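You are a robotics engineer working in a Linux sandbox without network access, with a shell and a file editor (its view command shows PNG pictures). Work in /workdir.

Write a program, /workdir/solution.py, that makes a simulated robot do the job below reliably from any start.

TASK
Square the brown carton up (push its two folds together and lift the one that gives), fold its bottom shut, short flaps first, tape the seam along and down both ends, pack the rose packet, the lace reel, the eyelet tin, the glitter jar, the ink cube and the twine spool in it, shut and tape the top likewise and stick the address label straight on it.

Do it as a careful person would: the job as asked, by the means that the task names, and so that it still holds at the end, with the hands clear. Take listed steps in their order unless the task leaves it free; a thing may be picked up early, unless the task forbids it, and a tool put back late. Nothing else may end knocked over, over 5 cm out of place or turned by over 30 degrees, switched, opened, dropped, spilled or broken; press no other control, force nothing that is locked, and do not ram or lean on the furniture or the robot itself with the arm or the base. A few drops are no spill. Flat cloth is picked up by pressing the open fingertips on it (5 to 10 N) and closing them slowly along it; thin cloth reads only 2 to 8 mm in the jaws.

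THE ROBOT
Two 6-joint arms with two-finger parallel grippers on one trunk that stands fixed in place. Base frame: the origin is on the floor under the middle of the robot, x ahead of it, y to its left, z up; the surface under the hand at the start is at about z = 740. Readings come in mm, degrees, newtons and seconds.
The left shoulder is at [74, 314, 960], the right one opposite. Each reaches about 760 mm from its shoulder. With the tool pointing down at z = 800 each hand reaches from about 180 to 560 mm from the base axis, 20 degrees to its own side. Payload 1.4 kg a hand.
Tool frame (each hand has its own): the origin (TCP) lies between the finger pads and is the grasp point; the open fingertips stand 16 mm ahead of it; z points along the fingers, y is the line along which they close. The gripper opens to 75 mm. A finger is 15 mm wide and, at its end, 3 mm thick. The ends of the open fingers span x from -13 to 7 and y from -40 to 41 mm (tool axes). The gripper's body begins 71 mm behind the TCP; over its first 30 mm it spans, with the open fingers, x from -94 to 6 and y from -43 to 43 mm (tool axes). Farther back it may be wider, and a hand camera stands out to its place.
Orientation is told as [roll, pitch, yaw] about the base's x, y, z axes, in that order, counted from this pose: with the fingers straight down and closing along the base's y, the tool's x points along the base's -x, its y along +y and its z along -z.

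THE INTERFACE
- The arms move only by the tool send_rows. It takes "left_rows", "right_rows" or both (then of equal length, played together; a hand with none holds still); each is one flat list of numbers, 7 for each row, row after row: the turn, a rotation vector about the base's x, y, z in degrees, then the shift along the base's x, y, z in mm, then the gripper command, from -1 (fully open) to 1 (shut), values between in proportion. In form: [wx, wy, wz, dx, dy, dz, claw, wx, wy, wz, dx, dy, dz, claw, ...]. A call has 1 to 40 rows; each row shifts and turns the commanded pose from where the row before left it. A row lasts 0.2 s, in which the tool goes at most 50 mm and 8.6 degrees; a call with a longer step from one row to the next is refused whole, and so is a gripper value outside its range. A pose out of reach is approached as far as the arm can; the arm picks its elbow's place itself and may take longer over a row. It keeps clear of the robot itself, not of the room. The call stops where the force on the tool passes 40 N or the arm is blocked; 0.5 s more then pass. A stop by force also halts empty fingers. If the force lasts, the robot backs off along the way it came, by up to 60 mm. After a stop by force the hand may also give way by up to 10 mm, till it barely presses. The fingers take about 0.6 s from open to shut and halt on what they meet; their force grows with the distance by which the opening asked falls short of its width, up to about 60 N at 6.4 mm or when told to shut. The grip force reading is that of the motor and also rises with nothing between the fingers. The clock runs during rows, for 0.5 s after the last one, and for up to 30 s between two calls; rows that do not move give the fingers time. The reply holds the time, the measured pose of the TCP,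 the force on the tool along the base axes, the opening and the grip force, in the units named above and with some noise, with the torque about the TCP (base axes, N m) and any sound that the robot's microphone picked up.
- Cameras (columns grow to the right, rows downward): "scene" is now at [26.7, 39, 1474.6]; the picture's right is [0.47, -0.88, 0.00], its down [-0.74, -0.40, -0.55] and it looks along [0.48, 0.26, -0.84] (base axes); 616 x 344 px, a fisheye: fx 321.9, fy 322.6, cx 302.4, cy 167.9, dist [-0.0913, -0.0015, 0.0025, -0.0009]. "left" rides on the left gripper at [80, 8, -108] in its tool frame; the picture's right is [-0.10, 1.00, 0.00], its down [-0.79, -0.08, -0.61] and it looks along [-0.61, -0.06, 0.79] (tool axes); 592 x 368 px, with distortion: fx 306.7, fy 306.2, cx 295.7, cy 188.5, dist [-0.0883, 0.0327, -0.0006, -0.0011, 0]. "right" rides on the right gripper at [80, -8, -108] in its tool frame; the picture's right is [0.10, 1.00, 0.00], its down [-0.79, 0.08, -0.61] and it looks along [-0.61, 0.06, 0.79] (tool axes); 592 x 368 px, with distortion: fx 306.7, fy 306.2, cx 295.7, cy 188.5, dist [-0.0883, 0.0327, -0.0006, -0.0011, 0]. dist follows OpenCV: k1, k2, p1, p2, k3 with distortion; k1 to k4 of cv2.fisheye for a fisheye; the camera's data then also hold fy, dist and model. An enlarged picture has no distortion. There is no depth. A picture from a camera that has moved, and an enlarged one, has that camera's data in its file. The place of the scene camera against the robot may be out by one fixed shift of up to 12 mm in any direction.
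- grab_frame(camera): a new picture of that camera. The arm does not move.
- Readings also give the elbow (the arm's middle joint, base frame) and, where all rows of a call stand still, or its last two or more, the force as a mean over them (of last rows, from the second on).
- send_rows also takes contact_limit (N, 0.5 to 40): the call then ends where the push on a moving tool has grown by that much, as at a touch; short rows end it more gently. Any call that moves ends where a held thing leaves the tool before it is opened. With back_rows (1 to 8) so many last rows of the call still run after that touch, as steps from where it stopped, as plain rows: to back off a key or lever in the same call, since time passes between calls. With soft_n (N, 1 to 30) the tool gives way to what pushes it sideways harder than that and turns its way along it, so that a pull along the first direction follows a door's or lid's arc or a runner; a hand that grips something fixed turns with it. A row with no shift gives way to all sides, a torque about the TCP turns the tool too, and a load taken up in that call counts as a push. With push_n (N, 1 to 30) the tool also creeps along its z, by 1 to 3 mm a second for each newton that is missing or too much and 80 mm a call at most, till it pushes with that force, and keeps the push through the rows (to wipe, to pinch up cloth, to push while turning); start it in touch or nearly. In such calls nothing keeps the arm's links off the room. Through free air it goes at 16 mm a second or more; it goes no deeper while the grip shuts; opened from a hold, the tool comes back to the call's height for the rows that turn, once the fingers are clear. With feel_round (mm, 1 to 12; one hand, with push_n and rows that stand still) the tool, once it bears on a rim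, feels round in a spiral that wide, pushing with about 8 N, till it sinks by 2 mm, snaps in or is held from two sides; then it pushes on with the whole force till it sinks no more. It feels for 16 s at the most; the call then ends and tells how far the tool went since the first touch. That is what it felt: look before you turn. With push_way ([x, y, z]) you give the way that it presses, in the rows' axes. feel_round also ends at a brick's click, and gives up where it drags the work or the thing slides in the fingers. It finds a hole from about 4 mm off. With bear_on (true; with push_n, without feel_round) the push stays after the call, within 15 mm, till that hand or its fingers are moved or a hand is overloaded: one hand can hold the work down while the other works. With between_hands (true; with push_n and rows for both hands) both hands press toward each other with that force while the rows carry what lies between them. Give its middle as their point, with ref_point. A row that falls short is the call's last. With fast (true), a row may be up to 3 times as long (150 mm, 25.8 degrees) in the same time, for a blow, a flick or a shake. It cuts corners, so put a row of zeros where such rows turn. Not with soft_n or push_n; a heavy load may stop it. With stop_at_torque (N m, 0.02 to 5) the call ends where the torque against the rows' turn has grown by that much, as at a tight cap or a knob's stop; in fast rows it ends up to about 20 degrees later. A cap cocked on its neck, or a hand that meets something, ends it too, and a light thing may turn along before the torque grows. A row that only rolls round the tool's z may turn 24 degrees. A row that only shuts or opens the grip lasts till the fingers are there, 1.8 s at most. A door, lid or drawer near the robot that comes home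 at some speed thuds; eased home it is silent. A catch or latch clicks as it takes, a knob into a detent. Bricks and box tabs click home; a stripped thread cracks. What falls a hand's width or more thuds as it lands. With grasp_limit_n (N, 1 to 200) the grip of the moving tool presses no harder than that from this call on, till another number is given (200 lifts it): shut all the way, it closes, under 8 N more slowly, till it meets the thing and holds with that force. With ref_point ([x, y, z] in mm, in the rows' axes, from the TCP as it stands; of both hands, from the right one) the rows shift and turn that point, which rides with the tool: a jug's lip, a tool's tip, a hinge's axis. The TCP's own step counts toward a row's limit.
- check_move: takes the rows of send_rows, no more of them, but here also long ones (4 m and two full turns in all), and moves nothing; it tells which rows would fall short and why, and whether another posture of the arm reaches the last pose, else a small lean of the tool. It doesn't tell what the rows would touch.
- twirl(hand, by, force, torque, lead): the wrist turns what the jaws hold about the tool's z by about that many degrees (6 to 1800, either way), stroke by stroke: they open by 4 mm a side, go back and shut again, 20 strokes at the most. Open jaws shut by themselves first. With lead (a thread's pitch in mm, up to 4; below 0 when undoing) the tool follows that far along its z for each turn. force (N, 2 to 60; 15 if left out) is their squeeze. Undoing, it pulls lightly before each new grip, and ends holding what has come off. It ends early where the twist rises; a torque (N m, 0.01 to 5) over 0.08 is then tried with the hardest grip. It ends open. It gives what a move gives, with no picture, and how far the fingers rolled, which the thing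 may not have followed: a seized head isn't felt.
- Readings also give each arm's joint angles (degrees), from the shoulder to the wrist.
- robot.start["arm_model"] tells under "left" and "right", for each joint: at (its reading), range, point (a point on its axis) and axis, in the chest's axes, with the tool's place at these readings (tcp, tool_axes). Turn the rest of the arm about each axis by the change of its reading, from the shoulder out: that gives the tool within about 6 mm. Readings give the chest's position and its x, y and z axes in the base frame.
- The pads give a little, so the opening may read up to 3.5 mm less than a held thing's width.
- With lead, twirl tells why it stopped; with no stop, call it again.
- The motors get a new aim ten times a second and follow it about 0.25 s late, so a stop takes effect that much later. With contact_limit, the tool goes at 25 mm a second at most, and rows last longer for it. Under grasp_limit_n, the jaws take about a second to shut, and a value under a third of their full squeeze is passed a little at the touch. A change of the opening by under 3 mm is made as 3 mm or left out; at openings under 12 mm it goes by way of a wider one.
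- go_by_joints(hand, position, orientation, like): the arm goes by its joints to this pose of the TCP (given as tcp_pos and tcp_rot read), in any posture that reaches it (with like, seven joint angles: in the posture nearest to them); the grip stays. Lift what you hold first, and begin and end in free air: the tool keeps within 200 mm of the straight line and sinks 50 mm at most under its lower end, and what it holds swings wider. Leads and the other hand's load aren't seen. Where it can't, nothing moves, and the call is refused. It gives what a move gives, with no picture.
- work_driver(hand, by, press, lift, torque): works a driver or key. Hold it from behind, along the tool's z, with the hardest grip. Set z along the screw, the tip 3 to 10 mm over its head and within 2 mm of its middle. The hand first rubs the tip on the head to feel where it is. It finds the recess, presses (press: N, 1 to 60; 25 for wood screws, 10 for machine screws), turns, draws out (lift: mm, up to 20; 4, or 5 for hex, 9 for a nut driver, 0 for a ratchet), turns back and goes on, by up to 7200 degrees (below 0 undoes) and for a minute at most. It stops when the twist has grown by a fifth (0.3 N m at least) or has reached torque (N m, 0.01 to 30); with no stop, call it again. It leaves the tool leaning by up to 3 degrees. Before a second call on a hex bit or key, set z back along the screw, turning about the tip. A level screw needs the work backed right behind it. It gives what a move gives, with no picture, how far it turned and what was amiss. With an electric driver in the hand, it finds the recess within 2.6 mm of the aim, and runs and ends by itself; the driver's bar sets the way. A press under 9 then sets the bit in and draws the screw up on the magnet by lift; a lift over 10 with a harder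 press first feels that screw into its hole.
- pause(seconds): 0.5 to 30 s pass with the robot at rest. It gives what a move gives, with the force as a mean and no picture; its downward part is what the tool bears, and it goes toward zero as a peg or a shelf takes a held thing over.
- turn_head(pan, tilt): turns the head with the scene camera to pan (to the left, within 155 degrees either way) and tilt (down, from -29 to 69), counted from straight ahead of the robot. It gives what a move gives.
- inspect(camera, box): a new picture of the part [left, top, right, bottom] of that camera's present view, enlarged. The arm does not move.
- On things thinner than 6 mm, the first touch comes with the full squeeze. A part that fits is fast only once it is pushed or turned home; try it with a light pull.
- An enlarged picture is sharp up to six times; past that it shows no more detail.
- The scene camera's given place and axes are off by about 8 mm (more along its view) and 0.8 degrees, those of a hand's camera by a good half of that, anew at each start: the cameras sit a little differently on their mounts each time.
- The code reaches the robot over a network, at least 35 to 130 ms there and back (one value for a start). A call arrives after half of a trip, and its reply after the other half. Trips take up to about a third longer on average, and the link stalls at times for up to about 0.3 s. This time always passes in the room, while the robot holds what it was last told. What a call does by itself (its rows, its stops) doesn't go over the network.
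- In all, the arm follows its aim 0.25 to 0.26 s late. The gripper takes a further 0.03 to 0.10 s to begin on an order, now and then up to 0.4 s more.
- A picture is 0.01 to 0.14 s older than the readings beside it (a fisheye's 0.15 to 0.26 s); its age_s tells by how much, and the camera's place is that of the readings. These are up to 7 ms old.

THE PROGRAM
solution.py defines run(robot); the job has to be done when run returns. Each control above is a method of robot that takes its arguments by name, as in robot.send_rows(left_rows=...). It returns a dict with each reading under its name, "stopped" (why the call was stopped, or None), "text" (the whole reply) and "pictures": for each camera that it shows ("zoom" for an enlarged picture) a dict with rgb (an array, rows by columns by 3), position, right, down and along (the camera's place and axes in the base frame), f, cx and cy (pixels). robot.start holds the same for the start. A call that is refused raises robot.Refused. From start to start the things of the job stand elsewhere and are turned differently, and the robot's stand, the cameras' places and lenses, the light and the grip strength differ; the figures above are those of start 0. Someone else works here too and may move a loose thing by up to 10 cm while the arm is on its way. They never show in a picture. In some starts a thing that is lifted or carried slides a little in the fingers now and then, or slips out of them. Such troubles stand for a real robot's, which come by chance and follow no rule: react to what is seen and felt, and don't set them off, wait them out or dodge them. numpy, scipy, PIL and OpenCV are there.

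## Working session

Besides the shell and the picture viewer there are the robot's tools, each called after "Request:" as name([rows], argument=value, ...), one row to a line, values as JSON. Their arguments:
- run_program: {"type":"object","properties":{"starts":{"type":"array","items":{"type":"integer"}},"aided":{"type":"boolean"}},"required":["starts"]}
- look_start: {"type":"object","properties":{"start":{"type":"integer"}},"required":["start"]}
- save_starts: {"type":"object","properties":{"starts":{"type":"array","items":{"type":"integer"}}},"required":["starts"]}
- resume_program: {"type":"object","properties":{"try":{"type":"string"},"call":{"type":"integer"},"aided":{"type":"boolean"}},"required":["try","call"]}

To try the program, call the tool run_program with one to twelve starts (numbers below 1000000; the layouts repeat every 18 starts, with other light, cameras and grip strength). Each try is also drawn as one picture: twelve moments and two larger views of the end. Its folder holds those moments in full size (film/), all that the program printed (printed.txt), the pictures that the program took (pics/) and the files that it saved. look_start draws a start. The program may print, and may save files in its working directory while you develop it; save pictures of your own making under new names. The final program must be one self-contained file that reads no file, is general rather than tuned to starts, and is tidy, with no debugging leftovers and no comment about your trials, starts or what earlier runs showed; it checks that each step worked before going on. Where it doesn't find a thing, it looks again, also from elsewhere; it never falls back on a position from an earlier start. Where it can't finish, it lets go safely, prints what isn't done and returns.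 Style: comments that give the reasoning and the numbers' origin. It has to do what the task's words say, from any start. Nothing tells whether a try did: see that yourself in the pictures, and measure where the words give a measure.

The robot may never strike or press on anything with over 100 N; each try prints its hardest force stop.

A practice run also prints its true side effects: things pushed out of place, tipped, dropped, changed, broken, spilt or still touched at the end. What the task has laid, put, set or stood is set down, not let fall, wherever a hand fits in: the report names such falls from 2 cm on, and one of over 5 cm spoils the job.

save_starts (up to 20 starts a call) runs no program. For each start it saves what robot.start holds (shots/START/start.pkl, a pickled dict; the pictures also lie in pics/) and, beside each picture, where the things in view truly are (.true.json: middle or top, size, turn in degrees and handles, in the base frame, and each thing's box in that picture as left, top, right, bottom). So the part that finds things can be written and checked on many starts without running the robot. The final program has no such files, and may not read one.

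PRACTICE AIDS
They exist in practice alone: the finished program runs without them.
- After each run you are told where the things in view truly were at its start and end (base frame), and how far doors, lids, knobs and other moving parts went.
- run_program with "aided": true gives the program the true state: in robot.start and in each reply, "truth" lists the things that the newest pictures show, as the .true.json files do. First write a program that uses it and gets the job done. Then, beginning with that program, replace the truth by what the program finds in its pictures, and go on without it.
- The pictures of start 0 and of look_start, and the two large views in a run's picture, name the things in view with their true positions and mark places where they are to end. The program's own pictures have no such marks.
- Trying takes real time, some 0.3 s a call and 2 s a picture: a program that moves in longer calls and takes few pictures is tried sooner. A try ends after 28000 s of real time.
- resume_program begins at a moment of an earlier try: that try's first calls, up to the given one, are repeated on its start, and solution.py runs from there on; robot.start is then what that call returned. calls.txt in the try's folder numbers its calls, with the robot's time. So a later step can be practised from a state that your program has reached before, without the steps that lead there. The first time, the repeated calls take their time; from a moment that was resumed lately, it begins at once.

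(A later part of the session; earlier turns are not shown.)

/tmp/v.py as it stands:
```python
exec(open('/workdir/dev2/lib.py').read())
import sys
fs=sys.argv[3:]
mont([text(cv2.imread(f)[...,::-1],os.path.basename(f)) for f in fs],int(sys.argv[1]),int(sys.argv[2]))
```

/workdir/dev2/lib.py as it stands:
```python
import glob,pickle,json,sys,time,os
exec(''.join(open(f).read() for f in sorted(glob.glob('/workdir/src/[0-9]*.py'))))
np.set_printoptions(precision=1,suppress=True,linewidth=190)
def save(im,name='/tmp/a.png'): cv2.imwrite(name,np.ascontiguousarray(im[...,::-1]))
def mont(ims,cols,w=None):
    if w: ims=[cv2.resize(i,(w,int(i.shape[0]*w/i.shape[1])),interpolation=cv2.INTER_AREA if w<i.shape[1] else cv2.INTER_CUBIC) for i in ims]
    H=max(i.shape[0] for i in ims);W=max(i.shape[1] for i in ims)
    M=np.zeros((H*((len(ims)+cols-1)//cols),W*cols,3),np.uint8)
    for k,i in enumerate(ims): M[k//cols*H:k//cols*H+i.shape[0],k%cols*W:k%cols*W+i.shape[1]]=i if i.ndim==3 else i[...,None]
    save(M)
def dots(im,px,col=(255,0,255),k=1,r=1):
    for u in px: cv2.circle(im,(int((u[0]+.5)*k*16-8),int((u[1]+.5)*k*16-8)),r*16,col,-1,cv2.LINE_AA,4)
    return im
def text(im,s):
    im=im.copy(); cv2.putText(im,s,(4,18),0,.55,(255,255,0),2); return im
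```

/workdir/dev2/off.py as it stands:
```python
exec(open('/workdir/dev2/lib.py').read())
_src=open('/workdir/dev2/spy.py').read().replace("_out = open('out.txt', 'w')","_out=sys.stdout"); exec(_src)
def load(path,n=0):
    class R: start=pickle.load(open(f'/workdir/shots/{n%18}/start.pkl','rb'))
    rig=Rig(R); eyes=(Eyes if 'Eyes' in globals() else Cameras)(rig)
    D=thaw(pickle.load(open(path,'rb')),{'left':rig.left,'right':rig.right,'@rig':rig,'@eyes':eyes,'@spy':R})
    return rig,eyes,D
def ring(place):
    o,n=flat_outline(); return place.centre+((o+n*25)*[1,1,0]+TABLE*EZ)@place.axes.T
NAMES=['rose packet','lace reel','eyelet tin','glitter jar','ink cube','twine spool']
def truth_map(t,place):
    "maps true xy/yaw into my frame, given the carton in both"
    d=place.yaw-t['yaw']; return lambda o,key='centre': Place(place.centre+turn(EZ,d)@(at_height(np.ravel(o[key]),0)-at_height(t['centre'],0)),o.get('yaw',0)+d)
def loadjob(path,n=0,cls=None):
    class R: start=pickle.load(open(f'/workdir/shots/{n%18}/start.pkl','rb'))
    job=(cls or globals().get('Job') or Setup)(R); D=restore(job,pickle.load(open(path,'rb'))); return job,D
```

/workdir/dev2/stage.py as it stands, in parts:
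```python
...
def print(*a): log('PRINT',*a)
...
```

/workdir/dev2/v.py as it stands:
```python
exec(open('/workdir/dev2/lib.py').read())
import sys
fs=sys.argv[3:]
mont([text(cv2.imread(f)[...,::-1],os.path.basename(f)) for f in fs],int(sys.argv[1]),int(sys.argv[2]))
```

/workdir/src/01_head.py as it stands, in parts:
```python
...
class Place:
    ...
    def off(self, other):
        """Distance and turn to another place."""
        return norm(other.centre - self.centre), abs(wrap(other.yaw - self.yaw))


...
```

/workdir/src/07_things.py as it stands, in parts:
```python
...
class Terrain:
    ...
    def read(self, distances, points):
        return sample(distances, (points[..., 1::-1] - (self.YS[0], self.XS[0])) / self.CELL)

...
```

Request:
run_program(starts=[20,21,24,25,27,28,30,31,33,34], aided=true)

```text
start 20: the program ran to its end; ended at 131 s after 77 calls; force stops 0; side effects: none; picture: runs/091_start20/film.png
truly, at the start (base frame, mm): brown carton middle [441.0, -62.0, 742.0], turned -87.0 degrees; rose packet middle [486.0, 156.0, 757.0], turned -131.0 degrees; brown carton inside top [396.0, -64.0, 828.0], turned -87.0 degrees; lace reel middle [329.0, 250.0, 753.0], turned 83.0 degrees; eyelet tin middle [395.0, 327.0, 753.0], turned 15.0 degrees; glitter jar middle [681.0, 59.0, 759.0], turned -96.0 degrees; ink cube middle [653.0, 267.0, 752.0], turned -26.0 degrees; twine spool middle [568.0, 335.0, 759.0], turned -142.0 degrees; brown carton front bottom flap middle [347.0, -67.0, 742.0], turned to 0.0 degrees (shut 90.0, open 0.0); brown carton left bottom flap middle [349.0, -32.0, 749.0], turned to 0.0 degrees (shut 90.0, open 0.0); brown carton back bottom flap middle [357.0, -237.0, 752.0], turned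 to 0.0 degrees (shut 90.0, open 0.0); brown carton left wall middle [439.0, -27.0, 749.0], turned to 2.0 degrees (shut 90.0, open 0.0); brown carton back wall middle [450.0, -232.0, 752.0], turned to 178.0 degrees (shut 90.0, open 0.0); brown carton front top flap middle [534.0, -56.0, 742.0], turned to 0.0 degrees (shut 90.0, open 0.0); brown carton left top flap middle [528.0, -22.0, 749.0], turned to 0.0 degrees (shut 90.0, open 0.0); brown carton back top flap middle [544.0, -226.0, 752.0], turned to 0.0 degrees (shut 90.0, open 0.0)
truly, at the end (base frame, mm): brown carton middle [441.0, -62.0, 742.0], turned -87.0 degrees; rose packet middle [486.0, 156.0, 757.0], turned -131.0 degrees; brown carton inside top [396.0, -64.0, 828.0], turned -87.0 degrees; lace reel middle [329.0, 250.0, 753.0], turned 83.0 degrees; eyelet tin middle [395.0, 327.0, 753.0], turned 15.0 degrees; glitter jar middle [681.0, 59.0, 759.0], turned -96.0 degrees; ink cube middle [653.0, 267.0, 752.0], turned -26.0 degrees; twine spool middle [568.0, 335.0, 759.0], turned -142.0 degrees; address label middle [751.0, -222.0, 815.0], turned -89.0 degrees; second stapler arm middle [466.0, 435.0, 781.0], turned to -0.0 degrees (shut 0.0, open 9.0); parcel tape roll middle [485.0, -640.0, 764.0], turned -90.0 degrees
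truly, parts that move: brown carton front bottom flap turns from 90 (shut) to 0 (open) degrees: 0 at the start, 0 to 0 on the way, 0 at the end; brown carton left bottom flap turns from 90 (shut) to 0 (open) degrees: 0 at the start, 0 to 0 on the way, 0 at the end; brown carton back bottom flap turns from 90 (shut) to 0 (open) degrees: 0 at the start, 0 to 0 on the way, 0 at the end; brown carton left wall turns from 90 (shut) to 0 (open) degrees: 2 at the start, 2 to 2 on the way, 2 at the end; brown carton back wall turns from 90 (shut) to 0 (open) degrees: 178 at the start, 178 to 178 on the way, 178 at the end; brown carton front top flap turns from 90 (shut) to 0 (open) degrees: 0 at the start, 0 to 0 on the way, 0 at the end; brown carton left top flap turns from 90 (shut) to 0 (open) degrees: 0 at the start, 0 to 0 on the way, 0 at the end; brown carton back top flap turns from 90 (shut) to 0 (open) degrees: 0 at the start, 0 to 0 on the way, 0 at the end

start 21: the program ran to its end; ended at 168 s after 89 calls; force stops 0; side effects: none; picture: runs/091_start21/film.png
truly, at the start (base frame, mm): brown carton middle [482.0, -10.0, 742.0], turned -78.0 degrees; rose packet middle [644.0, 306.0, 757.0], turned -168.0 degrees; brown carton inside top [438.0, -19.0, 828.0], turned -78.0 degrees; lace reel middle [320.0, 154.0, 753.0], turned 75.0 degrees; eyelet tin middle [519.0, 340.0, 753.0], turned 3.0 degrees; glitter jar middle [536.0, 244.0, 759.0], turned 102.0 degrees; ink cube middle [324.0, 275.0, 752.0], turned -83.0 degrees; twine spool middle [406.0, 250.0, 759.0], turned -80.0 degrees; brown carton left bottom flap middle [386.0, 6.0, 749.0], turned to 0.0 degrees (shut 90.0, open 0.0); brown carton front bottom flap middle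 [390.0, -30.0, 742.0], turned to 0.0 degrees (shut 90.0, open 0.0); second stapler arm middle [466.0, 435.0, 781.0], turned to -0.0 degrees (shut 0.0, open 9.0); stapler middle [465.0, 435.0, 756.0], turned -5.0 degrees; brown carton back bottom flap middle [426.0, -196.0, 752.0], turned to 0.0 degrees (shut 90.0, open 0.0); brown carton left wall middle [474.0, 24.0, 749.0], turned to 2.0 degrees (shut 90.0, open 0.0); brown carton back wall middle [517.0, -176.0, 752.0], turned to 178.0 degrees (shut 90.0, open 0.0); brown carton left top flap middle [562.0, 43.0, 749.0], turned to 0.0 degrees (shut 90.0, open 0.0)
truly, at the end (base frame, mm): rose packet middle [644.0, 306.0, 757.0], turned -168.0 degrees; brown carton inside top [438.0, -19.0, 828.0], turned -78.0 degrees; lace reel middle [320.0, 154.0, 753.0], turned 75.0 degrees; eyelet tin middle [519.0, 340.0, 753.0], turned 3.0 degrees; glitter jar middle [536.0, 244.0, 759.0], turned 102.0 degrees; ink cube middle [324.0, 275.0, 752.0], turned -83.0 degrees; twine spool middle [406.0, 250.0, 759.0], turned -80.0 degrees; address label middle [724.0, -234.0, 815.0], turned -86.0 degrees; second stapler arm middle [466.0, 435.0, 781.0], turned to -0.0 degrees (shut 0.0, open 9.0); parcel tape roll middle [485.0, -640.0, 764.0], turned -90.0 degrees; stapler middle [465.0, 435.0, 756.0], turned -5.0 degrees
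truly, parts that move: brown carton left bottom flap turns from 90 (shut) to 0 (open) degrees: 0 at the start, 0 to 0 on the way, 0 at the end; brown carton front bottom flap turns from 90 (shut) to 0 (open) degrees: 0 at the start, 0 to 0 on the way, 0 at the end; second stapler arm turns from 0 (shut) to 9 (open) degrees: -0 at the start, -0 to -0 on the way, -0 at the end; brown carton back bottom flap turns from 90 (shut) to 0 (open) degrees: 0 at the start, 0 to 0 on the way, 0 at the end; brown carton left wall turns from 90 (shut) to 0 (open) degrees: 2 at the start, 2 to 2 on the way, 2 at the end; brown carton back wall turns from 90 (shut) to 0 (open) degrees: 178 at the start, 178 to 178 on the way, 178 at the end; brown carton left top flap turns from 90 (shut) to 0 (open) degrees: 0 at the start, 0 to 0 on the way, 0 at the end; brown carton front top flap turns from 90 (shut) to 0 (open) degrees: 0 at the start, 0 to 0 on the way, 0 at the end

start 24: the program ran to its end; ended at 135 s after 77 calls; force stops 0; side effects: none; picture: runs/091_start24/film.png
truly, at the start (base frame, mm): brown carton middle [355.0, -115.0, 742.0], turned -90.0 degrees; rose packet middle [360.0, 100.0, 757.0], turned -6.0 degrees; brown carton inside top [310.0, -115.0, 828.0], turned -90.0 degrees; lace reel middle [234.0, 88.0, 753.0], turned 13.0 degrees; eyelet tin middle [489.0, 259.0, 753.0], turned -52.0 degrees; glitter jar middle [280.0, 270.0, 759.0], turned -105.0 degrees; ink cube middle [384.0, 209.0, 752.0], turned 169.0 degrees; twine spool middle [565.0, 8.0, 759.0], turned 107.0 degrees; address label middle [590.0, -330.0, 815.0], turned -90.0 degrees; brown carton left bottom flap middle [265.0, -80.0, 749.0], turned to 0.0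 degrees (shut 90.0, open 0.0); brown carton front bottom flap middle [261.0, -115.0, 742.0], turned to 0.0 degrees (shut 90.0, open 0.0); brown carton left wall middle [355.0, -80.0, 749.0], turned to 2.0 degrees (shut 90.0, open 0.0); second stapler arm middle [366.0, 335.0, 781.0], turned to -0.0 degrees (shut 0.0, open 9.0); brown carton left top flap middle [445.0, -80.0, 749.0], turned to 0.0 degrees (shut 90.0, open 0.0); brown carton back bottom flap middle [261.0, -285.0, 752.0], turned to 0.0 degrees (shut 90.0, open 0.0); brown carton front top flap middle [449.0, -115.0, 742.0], turned to 0.0 degrees (shut 90.0, open 0.0)
truly, at the end (base frame, mm): rose packet middle [360.0, 100.0, 757.0], turned -6.0 degrees; brown carton inside top [310.0, -115.0, 828.0], turned -90.0 degrees; lace reel middle [234.0, 88.0, 753.0], turned 13.0 degrees; eyelet tin middle [489.0, 259.0, 753.0], turned -52.0 degrees; glitter jar middle [280.0, 270.0, 759.0], turned -105.0 degrees; ink cube middle [384.0, 209.0, 752.0], turned 169.0 degrees; twine spool middle [565.0, 8.0, 759.0], turned 107.0 degrees; address label middle [590.0, -330.0, 815.0], turned -90.0 degrees; red tape gun middle [369.0, -566.0, 769.0], turned 10.0 degrees; parcel tape roll middle [385.0, -740.0, 764.0], turned -90.0 degrees; second stapler arm middle [366.0, 335.0, 781.0], turned to -0.0 degrees (shut 0.0, open 9.0); brown carton back bottom flap middle [261.0, -285.0, 752.0], turned to 0.0 degrees (shut 90.0, open 0.0); stapler middle [365.0, 335.0, 756.0], turned -5.0 degrees; brown carton back wall middle [355.0, -285.0, 752.0], turned to 178.0 degrees (shut 90.0, open 0.0)
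truly, parts that move: brown carton left bottom flap turns from 90 (shut) to 0 (open) degrees: 0 at the start, 0 to 0 on the way, 0 at the end; brown carton front bottom flap turns from 90 (shut) to 0 (open) degrees: 0 at the start, 0 to 0 on the way, 0 at the end; brown carton left wall turns from 90 (shut) to 0 (open) degrees: 2 at the start, 2 to 2 on the way, 2 at the end; second stapler arm turns from 0 (shut) to 9 (open) degrees: -0 at the start, -0 to -0 on the way, -0 at the end; brown carton left top flap turns from 90 (shut) to 0 (open) degrees: 0 at the start, 0 to 0 on the way, 0 at the end; brown carton back bottom flap turns from 90 (shut) to 0 (open) degrees: 0 at the start, 0 to 0 on the way, 0 at the end; brown carton front top flap turns from 90 (shut) to 0 (open) degrees: 0 at the start, 0 to 0 on the way, 0 at the end; brown carton back wall turns from 90 (shut) to 0 (open) degrees: 178 at the start, 178 to 178 on the way, 178 at the end

start 25: the program ran to its end; ended at 143 s after 78 calls; force stops 0; side effects: none; picture: runs/091_start25/film.png
truly, at the start (base frame, mm): brown carton middle [348.0, 33.0, 742.0], turned -103.0 degrees; rose packet middle [570.0, 246.0, 757.0], turned -58.0 degrees; brown carton inside top [304.0, 43.0, 828.0], turned -103.0 degrees; lace reel middle [231.0, 281.0, 753.0], turned 134.0 degrees; eyelet tin middle [448.0, 249.0, 753.0], turned -124.0 degrees; glitter jar middle [577.0, 42.0, 759.0], turned -78.0 degrees; ink cube middle [542.0, -88.0, 752.0], turned -95.0 degrees; twine spool middle [353.0, 227.0, 759.0], turned 98.0 degrees; address label middle [575.0, -297.0, 815.0], turned -73.0 degrees; second stapler arm middle [366.0, 385.0, 781.0], turned to -0.0 degrees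 (shut 0.0, open 9.0); brown carton left bottom flap middle [268.0, 87.0, 749.0], turned to 0.0 degrees (shut 90.0, open 0.0); brown carton left wall middle [356.0, 67.0, 749.0], turned to 2.0 degrees (shut 90.0, open 0.0); brown carton back bottom flap middle [218.0, -111.0, 752.0], turned to 0.0 degrees (shut 90.0, open 0.0); stapler middle [365.0, 385.0, 756.0], turned -5.0 degrees; brown carton back wall middle [309.0, -133.0, 752.0], turned to 178.0 degrees (shut 90.0, open 0.0); brown carton front bottom flap middle [256.0, 54.0, 742.0], turned to 0.0 degrees (shut 90.0, open 0.0)
truly, at the end (base frame, mm): rose packet middle [570.0, 246.0, 757.0], turned -58.0 degrees; brown carton inside top [304.0, 43.0, 828.0], turned -103.0 degrees; lace reel middle [231.0, 281.0, 753.0], turned 134.0 degrees; eyelet tin middle [448.0, 249.0, 753.0], turned -124.0 degrees; glitter jar middle [577.0, 42.0, 759.0], turned -78.0 degrees; ink cube middle [542.0, -88.0, 752.0], turned -95.0 degrees; twine spool middle [353.0, 227.0, 759.0], turned 98.0 degrees; address label middle [575.0, -297.0, 815.0], turned -73.0 degrees; red tape gun middle [340.0, -432.0, 769.0], turned 5.0 degrees; parcel tape roll middle [385.0, -690.0, 764.0], turned -90.0 degrees; second stapler arm middle [366.0, 385.0, 781.0], turned to -0.0 degrees (shut 0.0, open 9.0); stapler middle [365.0, 385.0, 756.0], turned -5.0 degrees
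truly, parts that move: second stapler arm turns from 0 (shut) to 9 (open) degrees: -0 at the start, -0 to -0 on the way, -0 at the end; brown carton left bottom flap turns from 90 (shut) to 0 (open) degrees: 0 at the start, 0 to 0 on the way, 0 at the end; brown carton left wall turns from 90 (shut) to 0 (open) degrees: 2 at the start, 2 to 2 on the way, 2 at the end; brown carton back bottom flap turns from 90 (shut) to 0 (open) degrees: 0 at the start, 0 to 0 on the way, 0 at the end; brown carton back wall turns from 90 (shut) to 0 (open) degrees: 178 at the start, 178 to 178 on the way, 178 at the end; brown carton front bottom flap turns from 90 (shut) to 0 (open) degrees: 0 at the start, 0 to 0 on the way, 0 at the end; brown carton back top flap turns from 90 (shut) to 0 (open) degrees: 0 at the start, 0 to 0 on the way, 0 at the end; brown carton front top flap turns from 90 (shut) to 0 (open) degrees: 0 at the start, 0 to 0 on the way, 0 at the end

start 27: the program ran to its end; ended at 141 s after 78 calls; force stops 0; side effects: none; picture: runs/091_start27/film.png
truly, at the start (base frame, mm): brown carton middle [393.0, -145.0, 742.0], turned -90.0 degrees; rose packet middle [450.0, 200.0, 757.0], turned -73.0 degrees; brown carton inside top [349.0, -145.0, 828.0], turned -90.0 degrees; lace reel middle [480.0, 57.0, 753.0], turned -19.0 degrees; eyelet tin middle [279.0, 167.0, 753.0], turned 169.0 degrees; glitter jar middle [306.0, 280.0, 759.0], turned 136.0 degrees; ink cube middle [634.0, -133.0, 752.0], turned 179.0 degrees; twine spool middle [589.0, -19.0, 759.0], turned -25.0 degrees; address label middle [603.0, -312.0, 815.0], turned -77.0 degrees; brown carton left bottom flap middle [303.0, -110.0, 749.0], turned to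 0.0 degrees (shut 90.0, open 0.0); brown carton front bottom flap middle [300.0, -145.0, 742.0], turned to 0.0 degrees (shut 90.0, open 0.0); brown carton left wall middle [393.0, -110.0, 749.0], turned to 2.0 degrees (shut 90.0, open 0.0); brown carton back bottom flap middle [300.0, -315.0, 752.0], turned to 0.0 degrees (shut 90.0, open 0.0); brown carton back wall middle [393.0, -315.0, 752.0], turned to 178.0 degrees (shut 90.0, open 0.0); brown carton left top flap middle [483.0, -110.0, 749.0], turned to 0.0 degrees (shut 90.0, open 0.0); brown carton front top flap middle [487.0, -145.0, 742.0], turned to 0.0 degrees (shut 90.0, open 0.0)
truly, at the end (base frame, mm): brown carton middle [393.0, -145.0, 742.0], turned -90.0 degrees; rose packet middle [450.0, 200.0, 757.0], turned -73.0 degrees; brown carton inside top [349.0, -145.0, 828.0], turned -90.0 degrees; lace reel middle [480.0, 57.0, 753.0], turned -19.0 degrees; eyelet tin middle [279.0, 167.0, 753.0], turned 169.0 degrees; glitter jar middle [306.0, 280.0, 759.0], turned 136.0 degrees; ink cube middle [634.0, -133.0, 752.0], turned 179.0 degrees; twine spool middle [589.0, -19.0, 759.0], turned -25.0 degrees; address label middle [603.0, -312.0, 815.0], turned -77.0 degrees; red tape gun middle [403.0, -501.0, 769.0], turned -4.0 degrees; second stapler arm middle [416.0, 385.0, 781.0], turned to -0.0 degrees (shut 0.0, open 9.0); brown carton back bottom flap middle [300.0, -315.0, 752.0], turned to 0.0 degrees (shut 90.0, open 0.0); parcel tape roll middle [435.0, -690.0, 764.0], turned -90.0 degrees; stapler middle [415.0, 385.0, 756.0], turned -5.0 degrees
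truly, parts that move: brown carton left bottom flap turns from 90 (shut) to 0 (open) degrees: 0 at the start, 0 to 0 on the way, 0 at the end; brown carton front bottom flap turns from 90 (shut) to 0 (open) degrees: 0 at the start, 0 to 0 on the way, 0 at the end; brown carton left wall turns from 90 (shut) to 0 (open) degrees: 2 at the start, 2 to 2 on the way, 2 at the end; brown carton back bottom flap turns from 90 (shut) to 0 (open) degrees: 0 at the start, 0 to 0 on the way, 0 at the end; brown carton back wall turns from 90 (shut) to 0 (open) degrees: 178 at the start, 178 to 178 on the way, 178 at the end; brown carton left top flap turns from 90 (shut) to 0 (open) degrees: 0 at the start, 0 to 0 on the way, 0 at the end; brown carton front top flap turns from 90 (shut) to 0 (open) degrees: 0 at the start, 0 to 0 on the way, 0 at the end; second stapler arm turns from 0 (shut) to 9 (open) degrees: -0 at the start, -0 to -0 on the way, -0 at the end

start 28: the program ran to its end; ended at 139 s after 78 calls; force stops 0; side effects: none; picture: runs/091_start28/film.png
truly, at the start (base frame, mm): brown carton middle [432.0, -135.0, 742.0], turned -111.0 degrees; rose packet middle [452.0, 77.0, 757.0], turned -31.0 degrees; brown carton inside top [391.0, -119.0, 828.0], turned -111.0 degrees; lace reel middle [282.0, 84.0, 753.0], turned 2.0 degrees; eyelet tin middle [553.0, 292.0, 753.0], turned 52.0 degrees; glitter jar middle [267.0, 237.0, 759.0], turned -160.0 degrees; ink cube middle [574.0, 18.0, 752.0], turned 120.0 degrees; twine spool middle [547.0, 154.0, 759.0], turned -22.0 degrees; address label middle [695.0, -306.0, 815.0], turned -117.0 degrees; second stapler arm middle [416.0, 335.0, 781.0], turned to -0.0 degrees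 (shut 0.0, open 9.0); brown carton front bottom flap middle [345.0, -102.0, 742.0], turned to 0.0 degrees (shut 90.0, open 0.0); brown carton left bottom flap middle [361.0, -70.0, 749.0], turned to 0.0 degrees (shut 90.0, open 0.0); brown carton back bottom flap middle [284.0, -260.0, 752.0], turned to 0.0 degrees (shut 90.0, open 0.0); brown carton left wall middle [445.0, -103.0, 749.0], turned to 2.0 degrees (shut 90.0, open 0.0); brown carton back wall middle [371.0, -294.0, 752.0], turned to 178.0 degrees (shut 90.0, open 0.0); stapler middle [415.0, 335.0, 756.0], turned -5.0 degrees
truly, at the end (base frame, mm): rose packet middle [452.0, 77.0, 757.0], turned -31.0 degrees; brown carton inside top [391.0, -119.0, 828.0], turned -111.0 degrees; lace reel middle [282.0, 84.0, 753.0], turned 2.0 degrees; eyelet tin middle [553.0, 292.0, 753.0], turned 52.0 degrees; glitter jar middle [267.0, 237.0, 759.0], turned -160.0 degrees; ink cube middle [574.0, 18.0, 752.0], turned 120.0 degrees; twine spool middle [547.0, 154.0, 759.0], turned -22.0 degrees; address label middle [695.0, -306.0, 815.0], turned -117.0 degrees; red tape gun middle [451.0, -545.0, 769.0], turned 27.0 degrees; parcel tape roll middle [435.0, -740.0, 764.0], turned -90.0 degrees; brown carton back bottom flap middle [284.0, -260.0, 752.0], turned to 0.0 degrees (shut 90.0, open 0.0); brown carton back wall middle [371.0, -294.0, 752.0], turned to 178.0 degrees (shut 90.0, open 0.0); brown carton right top flap middle [442.0, -359.0, 745.0], turned to -0.0 degrees (shut 90.0, open 0.0); second stapler arm middle [416.0, 335.0, 781.0], turned to -0.0 degrees (shut 0.0, open 9.0)
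truly, parts that move: second stapler arm turns from 0 (shut) to 9 (open) degrees: -0 at the start, -0 to -0 on the way, -0 at the end; brown carton front bottom flap turns from 90 (shut) to 0 (open) degrees: 0 at the start, 0 to 0 on the way, 0 at the end; brown carton left bottom flap turns from 90 (shut) to 0 (open) degrees: 0 at the start, 0 to 0 on the way, 0 at the end; brown carton back bottom flap turns from 90 (shut) to 0 (open) degrees: 0 at the start, 0 to 0 on the way, 0 at the end; brown carton left wall turns from 90 (shut) to 0 (open) degrees: 2 at the start, 2 to 2 on the way, 2 at the end; brown carton back wall turns from 90 (shut) to 0 (open) degrees: 178 at the start, 178 to 178 on the way, 178 at the end; brown carton front top flap turns from 90 (shut) to 0 (open) degrees: 0 at the start, 0 to 0 on the way, 0 at the end; brown carton left top flap turns from 90 (shut) to 0 (open) degrees: 0 at the start, 0 to 0 on the way, 0 at the end

start 30: the program ran to its end; ended at 139 s after 77 calls; force stops 0; side effects: none; picture: runs/091_start30/film.png
truly, at the start (base frame, mm): brown carton middle [477.0, -98.0, 742.0], turned -77.0 degrees; rose packet middle [469.0, 298.0, 757.0], turned -152.0 degrees; brown carton inside top [434.0, -109.0, 828.0], turned -77.0 degrees; lace reel middle [269.0, 55.0, 753.0], turned -116.0 degrees; eyelet tin middle [377.0, 127.0, 753.0], turned 112.0 degrees; glitter jar middle [623.0, 184.0, 759.0], turned 4.0 degrees; ink cube middle [506.0, 111.0, 752.0], turned -114.0 degrees; twine spool middle [322.0, 236.0, 759.0], turned -40.0 degrees; address label middle [739.0, -254.0, 815.0], turned -90.0 degrees; brown carton left bottom flap middle [382.0, -85.0, 749.0], turned to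 0.0 degrees (shut 90.0, open 0.0); brown carton front bottom flap middle [386.0, -120.0, 742.0], turned to 0.0 degrees (shut 90.0, open 0.0); brown carton left wall middle [469.0, -64.0, 749.0], turned to 2.0 degrees (shut 90.0, open 0.0); second stapler arm middle [416.0, 385.0, 781.0], turned to -0.0 degrees (shut 0.0, open 9.0); brown carton back bottom flap middle [425.0, -285.0, 752.0], turned to 0.0 degrees (shut 90.0, open 0.0); stapler middle [415.0, 385.0, 756.0], turned -5.0 degrees; brown carton back wall middle [516.0, -264.0, 752.0], turned to 178.0 degrees (shut 90.0, open 0.0)
truly, at the end (base frame, mm): brown carton middle [477.0, -98.0, 742.0], turned -77.0 degrees; rose packet middle [469.0, 298.0, 757.0], turned -152.0 degrees; brown carton inside top [434.0, -109.0, 828.0], turned -77.0 degrees; lace reel middle [269.0, 55.0, 753.0], turned -116.0 degrees; eyelet tin middle [377.0, 127.0, 753.0], turned 112.0 degrees; glitter jar middle [623.0, 184.0, 759.0], turned 4.0 degrees; ink cube middle [506.0, 111.0, 752.0], turned -114.0 degrees; twine spool middle [322.0, 236.0, 759.0], turned -40.0 degrees; address label middle [739.0, -254.0, 815.0], turned -90.0 degrees; second stapler arm middle [416.0, 385.0, 781.0], turned to -0.0 degrees (shut 0.0, open 9.0); parcel tape roll middle [435.0, -690.0, 764.0], turned -90.0 degrees; stapler middle [415.0, 385.0, 756.0], turned -5.0 degrees
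truly, parts that move: brown carton left bottom flap turns from 90 (shut) to 0 (open) degrees: 0 at the start, 0 to 0 on the way, 0 at the end; brown carton front bottom flap turns from 90 (shut) to 0 (open) degrees: 0 at the start, 0 to 0 on the way, 0 at the end; brown carton left wall turns from 90 (shut) to 0 (open) degrees: 2 at the start, 2 to 2 on the way, 2 at the end; second stapler arm turns from 0 (shut) to 9 (open) degrees: -0 at the start, -0 to -0 on the way, -0 at the end; brown carton back bottom flap turns from 90 (shut) to 0 (open) degrees: 0 at the start, 0 to 0 on the way, 0 at the end; brown carton back wall turns from 90 (shut) to 0 (open) degrees: 178 at the start, 178 to 178 on the way, 178 at the end; brown carton left top flap turns from 90 (shut) to 0 (open) degrees: 0 at the start, 0 to 0 on the way, 0 at the end; brown carton front top flap turns from 90 (shut) to 0 (open) degrees: 0 at the start, 0 to 0 on the way, 0 at the end

start 31: the program ran to its end; ended at 131 s after 77 calls; force stops 0; side effects: none; picture: runs/091_start31/film.png
truly, at the start (base frame, mm): brown carton middle [344.0, -85.0, 742.0], turned -64.0 degrees; rose packet middle [613.0, 82.0, 757.0], turned 166.0 degrees; brown carton inside top [303.0, -104.0, 828.0], turned -64.0 degrees; lace reel middle [480.0, 117.0, 753.0], turned -92.0 degrees; eyelet tin middle [324.0, 312.0, 753.0], turned 0.0 degrees; glitter jar middle [335.0, 172.0, 759.0], turned -100.0 degrees; ink cube middle [404.0, 299.0, 752.0], turned 85.0 degrees; twine spool middle [460.0, 211.0, 759.0], turned -22.0 degrees; address label middle [653.0, -276.0, 815.0], turned -93.0 degrees; brown carton left wall middle [328.0, -53.0, 749.0], turned to 2.0 degrees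 (shut 90.0, open 0.0); brown carton left bottom flap middle [247.0, -92.0, 749.0], turned to 0.0 degrees (shut 90.0, open 0.0); brown carton front bottom flap middle [259.0, -126.0, 742.0], turned to 0.0 degrees (shut 90.0, open 0.0); brown carton left top flap middle [409.0, -14.0, 749.0], turned to 0.0 degrees (shut 90.0, open 0.0); brown carton front top flap middle [428.0, -44.0, 742.0], turned to 0.0 degrees (shut 90.0, open 0.0); brown carton back wall middle [417.0, -238.0, 752.0], turned to 178.0 degrees (shut 90.0, open 0.0); brown carton back bottom flap middle [333.0, -279.0, 752.0], turned to 0.0 degrees (shut 90.0, open 0.0)
truly, at the end (base frame, mm): brown carton middle [344.0, -85.0, 742.0], turned -64.0 degrees; rose packet middle [613.0, 82.0, 757.0], turned 166.0 degrees; brown carton inside top [303.0, -104.0, 828.0], turned -64.0 degrees; lace reel middle [480.0, 117.0, 753.0], turned -92.0 degrees; eyelet tin middle [324.0, 312.0, 753.0], turned 0.0 degrees; glitter jar middle [335.0, 172.0, 759.0], turned -100.0 degrees; ink cube middle [404.0, 299.0, 752.0], turned 85.0 degrees; twine spool middle [460.0, 211.0, 759.0], turned -22.0 degrees; address label middle [653.0, -276.0, 815.0], turned -93.0 degrees; parcel tape roll middle [435.0, -690.0, 764.0], turned -90.0 degrees; second stapler arm middle [416.0, 385.0, 781.0], turned to -0.0 degrees (shut 0.0, open 9.0); red tape gun middle [465.0, -502.0, 769.0], turned 5.0 degrees; brown carton back bottom flap middle [333.0, -279.0, 752.0], turned to 0.0 degrees (shut 90.0, open 0.0); stapler middle [415.0, 385.0, 756.0], turned -5.0 degrees
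truly, parts that move: brown carton left wall turns from 90 (shut) to 0 (open) degrees: 2 at the start, 2 to 2 on the way, 2 at the end; brown carton left bottom flap turns from 90 (shut) to 0 (open) degrees: 0 at the start, 0 to 0 on the way, 0 at the end; brown carton front bottom flap turns from 90 (shut) to 0 (open) degrees: 0 at the start, 0 to 0 on the way, 0 at the end; brown carton left top flap turns from 90 (shut) to 0 (open) degrees: 0 at the start, 0 to 0 on the way, 0 at the end; brown carton front top flap turns from 90 (shut) to 0 (open) degrees: 0 at the start, 0 to 0 on the way, 0 at the end; brown carton back wall turns from 90 (shut) to 0 (open) degrees: 178 at the start, 178 to 178 on the way, 178 at the end; brown carton back bottom flap turns from 90 (shut) to 0 (open) degrees: 0 at the start, 0 to 0 on the way, 0 at the end; second stapler arm turns from 0 (shut) to 9 (open) degrees: -0 at the start, -0 to -0 on the way, -0 at the end

start 33: the program ran to its end; ended at 132 s after 77 calls; force stops 0; side effects: none; picture: runs/091_start33/film.png
truly, at the start (base frame, mm): brown carton middle [455.0, -65.0, 742.0], turned -90.0 degrees; rose packet middle [633.0, 302.0, 757.0], turned 84.0 degrees; brown carton inside top [410.0, -65.0, 828.0], turned -90.0 degrees; lace reel middle [309.0, 333.0, 753.0], turned 30.0 degrees; eyelet tin middle [344.0, 213.0, 753.0], turned -8.0 degrees; glitter jar middle [481.0, 277.0, 759.0], turned -14.0 degrees; ink cube middle [659.0, 15.0, 752.0], turned 34.0 degrees; twine spool middle [413.0, 309.0, 759.0], turned 90.0 degrees; brown carton front bottom flap middle [361.0, -65.0, 742.0], turned to 0.0 degrees (shut 90.0, open 0.0); brown carton left bottom flap middle [365.0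, -30.0, 749.0], turned to 0.0 degrees (shut 90.0, open 0.0); brown carton back bottom flap middle [361.0, -235.0, 752.0], turned to 0.0 degrees (shut 90.0, open 0.0); brown carton left wall middle [455.0, -30.0, 749.0], turned to 2.0 degrees (shut 90.0, open 0.0); second stapler arm middle [466.0, 385.0, 781.0], turned to -0.0 degrees (shut 0.0, open 9.0); brown carton back wall middle [455.0, -235.0, 752.0], turned to 178.0 degrees (shut 90.0, open 0.0); stapler middle [465.0, 385.0, 756.0], turned -5.0 degrees; brown carton left top flap middle [545.0, -30.0, 749.0], turned to 0.0 degrees (shut 90.0, open 0.0)
truly, at the end (base frame, mm): brown carton middle [455.0, -65.0, 742.0], turned -90.0 degrees; rose packet middle [633.0, 302.0, 757.0], turned 84.0 degrees; brown carton inside top [410.0, -65.0, 828.0], turned -90.0 degrees; lace reel middle [309.0, 333.0, 753.0], turned 30.0 degrees; eyelet tin middle [344.0, 213.0, 753.0], turned -8.0 degrees; glitter jar middle [481.0, 277.0, 759.0], turned -14.0 degrees; ink cube middle [659.0, 15.0, 752.0], turned 34.0 degrees; twine spool middle [413.0, 309.0, 759.0], turned 90.0 degrees; address label middle [690.0, -280.0, 815.0], turned -90.0 degrees; second stapler arm middle [466.0, 385.0, 781.0], turned to -0.0 degrees (shut 0.0, open 9.0); red tape gun middle [469.0, -516.0, 769.0], turned 10.0 degrees; parcel tape roll middle [485.0, -690.0, 764.0], turned -90.0 degrees
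truly, parts that move: brown carton front bottom flap turns from 90 (shut) to 0 (open) degrees: 0 at the start, 0 to 0 on the way, 0 at the end; brown carton left bottom flap turns from 90 (shut) to 0 (open) degrees: 0 at the start, 0 to 0 on the way, 0 at the end; brown carton back bottom flap turns from 90 (shut) to 0 (open) degrees: 0 at the start, 0 to 0 on the way, 0 at the end; brown carton left wall turns from 90 (shut) to 0 (open) degrees: 2 at the start, 2 to 2 on the way, 2 at the end; second stapler arm turns from 0 (shut) to 9 (open) degrees: -0 at the start, -0 to -0 on the way, -0 at the end; brown carton back wall turns from 90 (shut) to 0 (open) degrees: 178 at the start, 178 to 178 on the way, 178 at the end; brown carton left top flap turns from 90 (shut) to 0 (open) degrees: 0 at the start, 0 to 0 on the way, 0 at the end; brown carton front top flap turns from 90 (shut) to 0 (open) degrees: 0 at the start, 0 to 0 on the way, 0 at the end

start 34: the program ran to its end; ended at 142 s after 77 calls; force stops 0; side effects: none; picture: runs/091_start34/film.png
truly, at the start (base frame, mm): brown carton middle [455.0, -15.0, 742.0], turned -90.0 degrees; rose packet middle [323.0, 338.0, 757.0], turned 29.0 degrees; brown carton inside top [410.0, -15.0, 828.0], turned -90.0 degrees; lace reel middle [474.0, 312.0, 753.0], turned -40.0 degrees; eyelet tin middle [573.0, 200.0, 753.0], turned 61.0 degrees; glitter jar middle [646.0, 329.0, 759.0], turned 164.0 degrees; ink cube middle [642.0, 25.0, 752.0], turned 23.0 degrees; twine spool middle [317.0, 253.0, 759.0], turned 69.0 degrees; address label middle [690.0, -230.0, 815.0], turned -90.0 degrees; brown carton front bottom flap middle [361.0, -15.0, 742.0], turned to 0.0 degrees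 (shut 90.0, open 0.0); brown carton back bottom flap middle [361.0, -185.0, 752.0], turned to 0.0 degrees (shut 90.0, open 0.0); brown carton left bottom flap middle [365.0, 20.0, 749.0], turned to 0.0 degrees (shut 90.0, open 0.0); brown carton back wall middle [455.0, -185.0, 752.0], turned to 178.0 degrees (shut 90.0, open 0.0); brown carton left wall middle [455.0, 20.0, 749.0], turned to 2.0 degrees (shut 90.0, open 0.0); brown carton front top flap middle [549.0, -15.0, 742.0], turned to 0.0 degrees (shut 90.0, open 0.0); brown carton left top flap middle [545.0, 20.0, 749.0], turned to 0.0 degrees (shut 90.0, open 0.0)
truly, at the end (base frame, mm): brown carton middle [455.0, -15.0, 742.0], turned -90.0 degrees; rose packet middle [323.0, 338.0, 757.0], turned 29.0 degrees; brown carton inside top [410.0, -15.0, 828.0], turned -90.0 degrees; lace reel middle [474.0, 312.0, 753.0], turned -40.0 degrees; eyelet tin middle [573.0, 200.0, 753.0], turned 61.0 degrees; glitter jar middle [646.0, 329.0, 759.0], turned 164.0 degrees; ink cube middle [642.0, 25.0, 752.0], turned 23.0 degrees; twine spool middle [317.0, 253.0, 759.0], turned 69.0 degrees; address label middle [690.0, -230.0, 815.0], turned -90.0 degrees; second stapler arm middle [466.0, 435.0, 781.0], turned to -0.0 degrees (shut 0.0, open 9.0); parcel tape roll middle [485.0, -640.0, 764.0], turned -90.0 degrees; red tape gun middle [469.0, -466.0, 769.0], turned 10.0 degrees
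truly, parts that move: brown carton front bottom flap turns from 90 (shut) to 0 (open) degrees: 0 at the start, 0 to 0 on the way, 0 at the end; brown carton back bottom flap turns from 90 (shut) to 0 (open) degrees: 0 at the start, 0 to 0 on the way, 0 at the end; brown carton left bottom flap turns from 90 (shut) to 0 (open) degrees: 0 at the start, 0 to 0 on the way, 0 at the end; brown carton back wall turns from 90 (shut) to 0 (open) degrees: 178 at the start, 178 to 178 on the way, 178 at the end; brown carton left wall turns from 90 (shut) to 0 (open) degrees: 2 at the start, 2 to 2 on the way, 2 at the end; brown carton front top flap turns from 90 (shut) to 0 (open) degrees: 0 at the start, 0 to 0 on the way, 0 at the end; brown carton left top flap turns from 90 (shut) to 0 (open) degrees: 0 at the start, 0 to 0 on the way, 0 at the end; second stapler arm turns from 0 (shut) to 9 (open) degrees: -0 at the start, -0 to -0 on the way, -0 at the end
```

```bash
cd /workdir; grep -h "PRINT\|line" runs/091_*/out.txt; cat > /tmp/d.py <<'E'
exec(open('/workdir/dev2/off.py').read())
for p in sorted(glob.glob('/workdir/runs/091_*/k_find.pkl')):
    n=int(p.split('start')[1].split('/')[0]); job,D=loadjob(p,n); T={}
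    for f in glob.glob(f'/workdir/shots/{n%18}/pics/*.true.json'):
        d=json.load(open(f)); d=d if isinstance(d,list) else d.get('things',d)
        for t in (d if isinstance(d,list) else d.values()): T[t['name']]=t
    m=truth_map(T['brown carton'],job.carton.place) if 'brown carton' in T else None
    print(n,job.carton.place.centre[:2],round(job.carton.place.yaw,1),'edge',job.rig.terrain.near_edge,*[f'{t.name[-3:]}{t.place.centre[:2].round()}' for t in job.items+[job.gun,job.label]],round(job.gun.place.yaw))
E
python3 /tmp/d.py
```

```text
PRINT At 137 s: the address label is not to be seen.
 line 2675, in survey  line 1333, in survey
PRINT At 137 s: the address label is not to be seen.
 line 2675, in survey  line 1333, in survey
  File "solution.py", line 2555, in <lambda>
  File "solution.py", line 2667, in attempt
  File "solution.py", line 1264, in attempt
  File "solution.py", line 2675, in survey
  File "solution.py", line 1333, in survey
20 [437.1 -61.1] -86.7 edge 252.0 ket[482. 156.] eel[326. 250.] tin[391. 327.] ube[648. 268.] jar[678.  60.] ool[566. 336.] gun[ 425. -460.] bel[ 749. -222.] 7
24 [ 359.8 -115.5] -90.3 edge 180.0 ket[366. 100.] eel[240.  88.] tin[496. 258.] ube[389. 208.] jar[286. 270.] ool[572.   6.] gun[ 284. -596.] bel[ 595. -332.] 9
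25 [360.6  36.3] -103.2 edge 180.0 ket[585. 250.] eel[244. 284.] tin[462. 252.] ube[554. -86.] jar[590.  44.] ool[366. 230.] gun[ 262. -451.] bel[ 590. -295.] 4
27 [ 410.4 -140.9] -89.0 edge 216.0 ket[461. 205.] eel[494.  62.] tin[290. 168.] ube[ 651. -126.] jar[314. 282.] ool[604. -11.] gun[ 334. -506.] bel[ 624. -305.] -3
28 [ 414.8 -153.6] -114.5 edge 180.0 ket[446.  56.] eel[276.  73.] tin[560. 266.] ube[564.  -8.] jar[270. 227.] ool[546. 128.] gun[ 332. -614.] bel[ 668. -340.] 24
30 [474.4 -92.2] -75.9 edge 200.0 ket[461. 304.] eel[264.  58.] tin[370. 132.] ube[500. 117.] jar[616. 192.] ool[314. 239.] gun[ 415. -518.] bel[ 739. -244.] 2
31 [344.8 -92.3] -65.7 edge 204.0 ket[620.  69.] eel[488. 106.] tin[334. 306.] ube[414. 292.] jar[342. 165.] ool[470. 201.] gun[ 364. -532.] bel[ 650. -291.] 3
33 [446.3 -60. ] -89.2 edge 244.0 ket[620. 310.] eel[294. 336.] tin[331. 216.] ube[648.  23.] jar[467. 282.] ool[399. 314.] gun[ 379. -543.] bel[ 686. -272.] 11
34 [454.3 -23.1] -91.2 edge 252.0 ket[330. 332.] eel[480. 304.] tin[577. 189.] ube[641.  13.] jar[652. 316.] ool[322. 247.] gun[ 370. -502.] bel[ 686. -244.] 8
```

```bash
cd /workdir; ls runs/091_start21; ls runs/091_start21/pics | tail -22 | tr '\n' ' '; python3 dev2/v.py 3 620 runs/091_start21/m*trouble.png $(ls runs/091_start21/pics/*zoom.png | tail -8) 
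```

```text
calls.txt
film
film.png
k_fail.pkl
m079_trouble.png
m088_trouble.png
m089_fail.png
out.txt
pics
printed.txt
solution.py
097_scene.json 097_scene.png 098_zoom.json 098_zoom.png 099_zoom.json 099_zoom.png 100_zoom.json 100_zoom.png 101_zoom.json 101_zoom.png 102_zoom.json 102_zoom.png 103_zoom.json 103_zoom.png 104_zoom.json 104_zoom.png 105_zoom.json 105_zoom.png 106_scene.json 106_scene.png 107_scene.json 107_scene.png 
```

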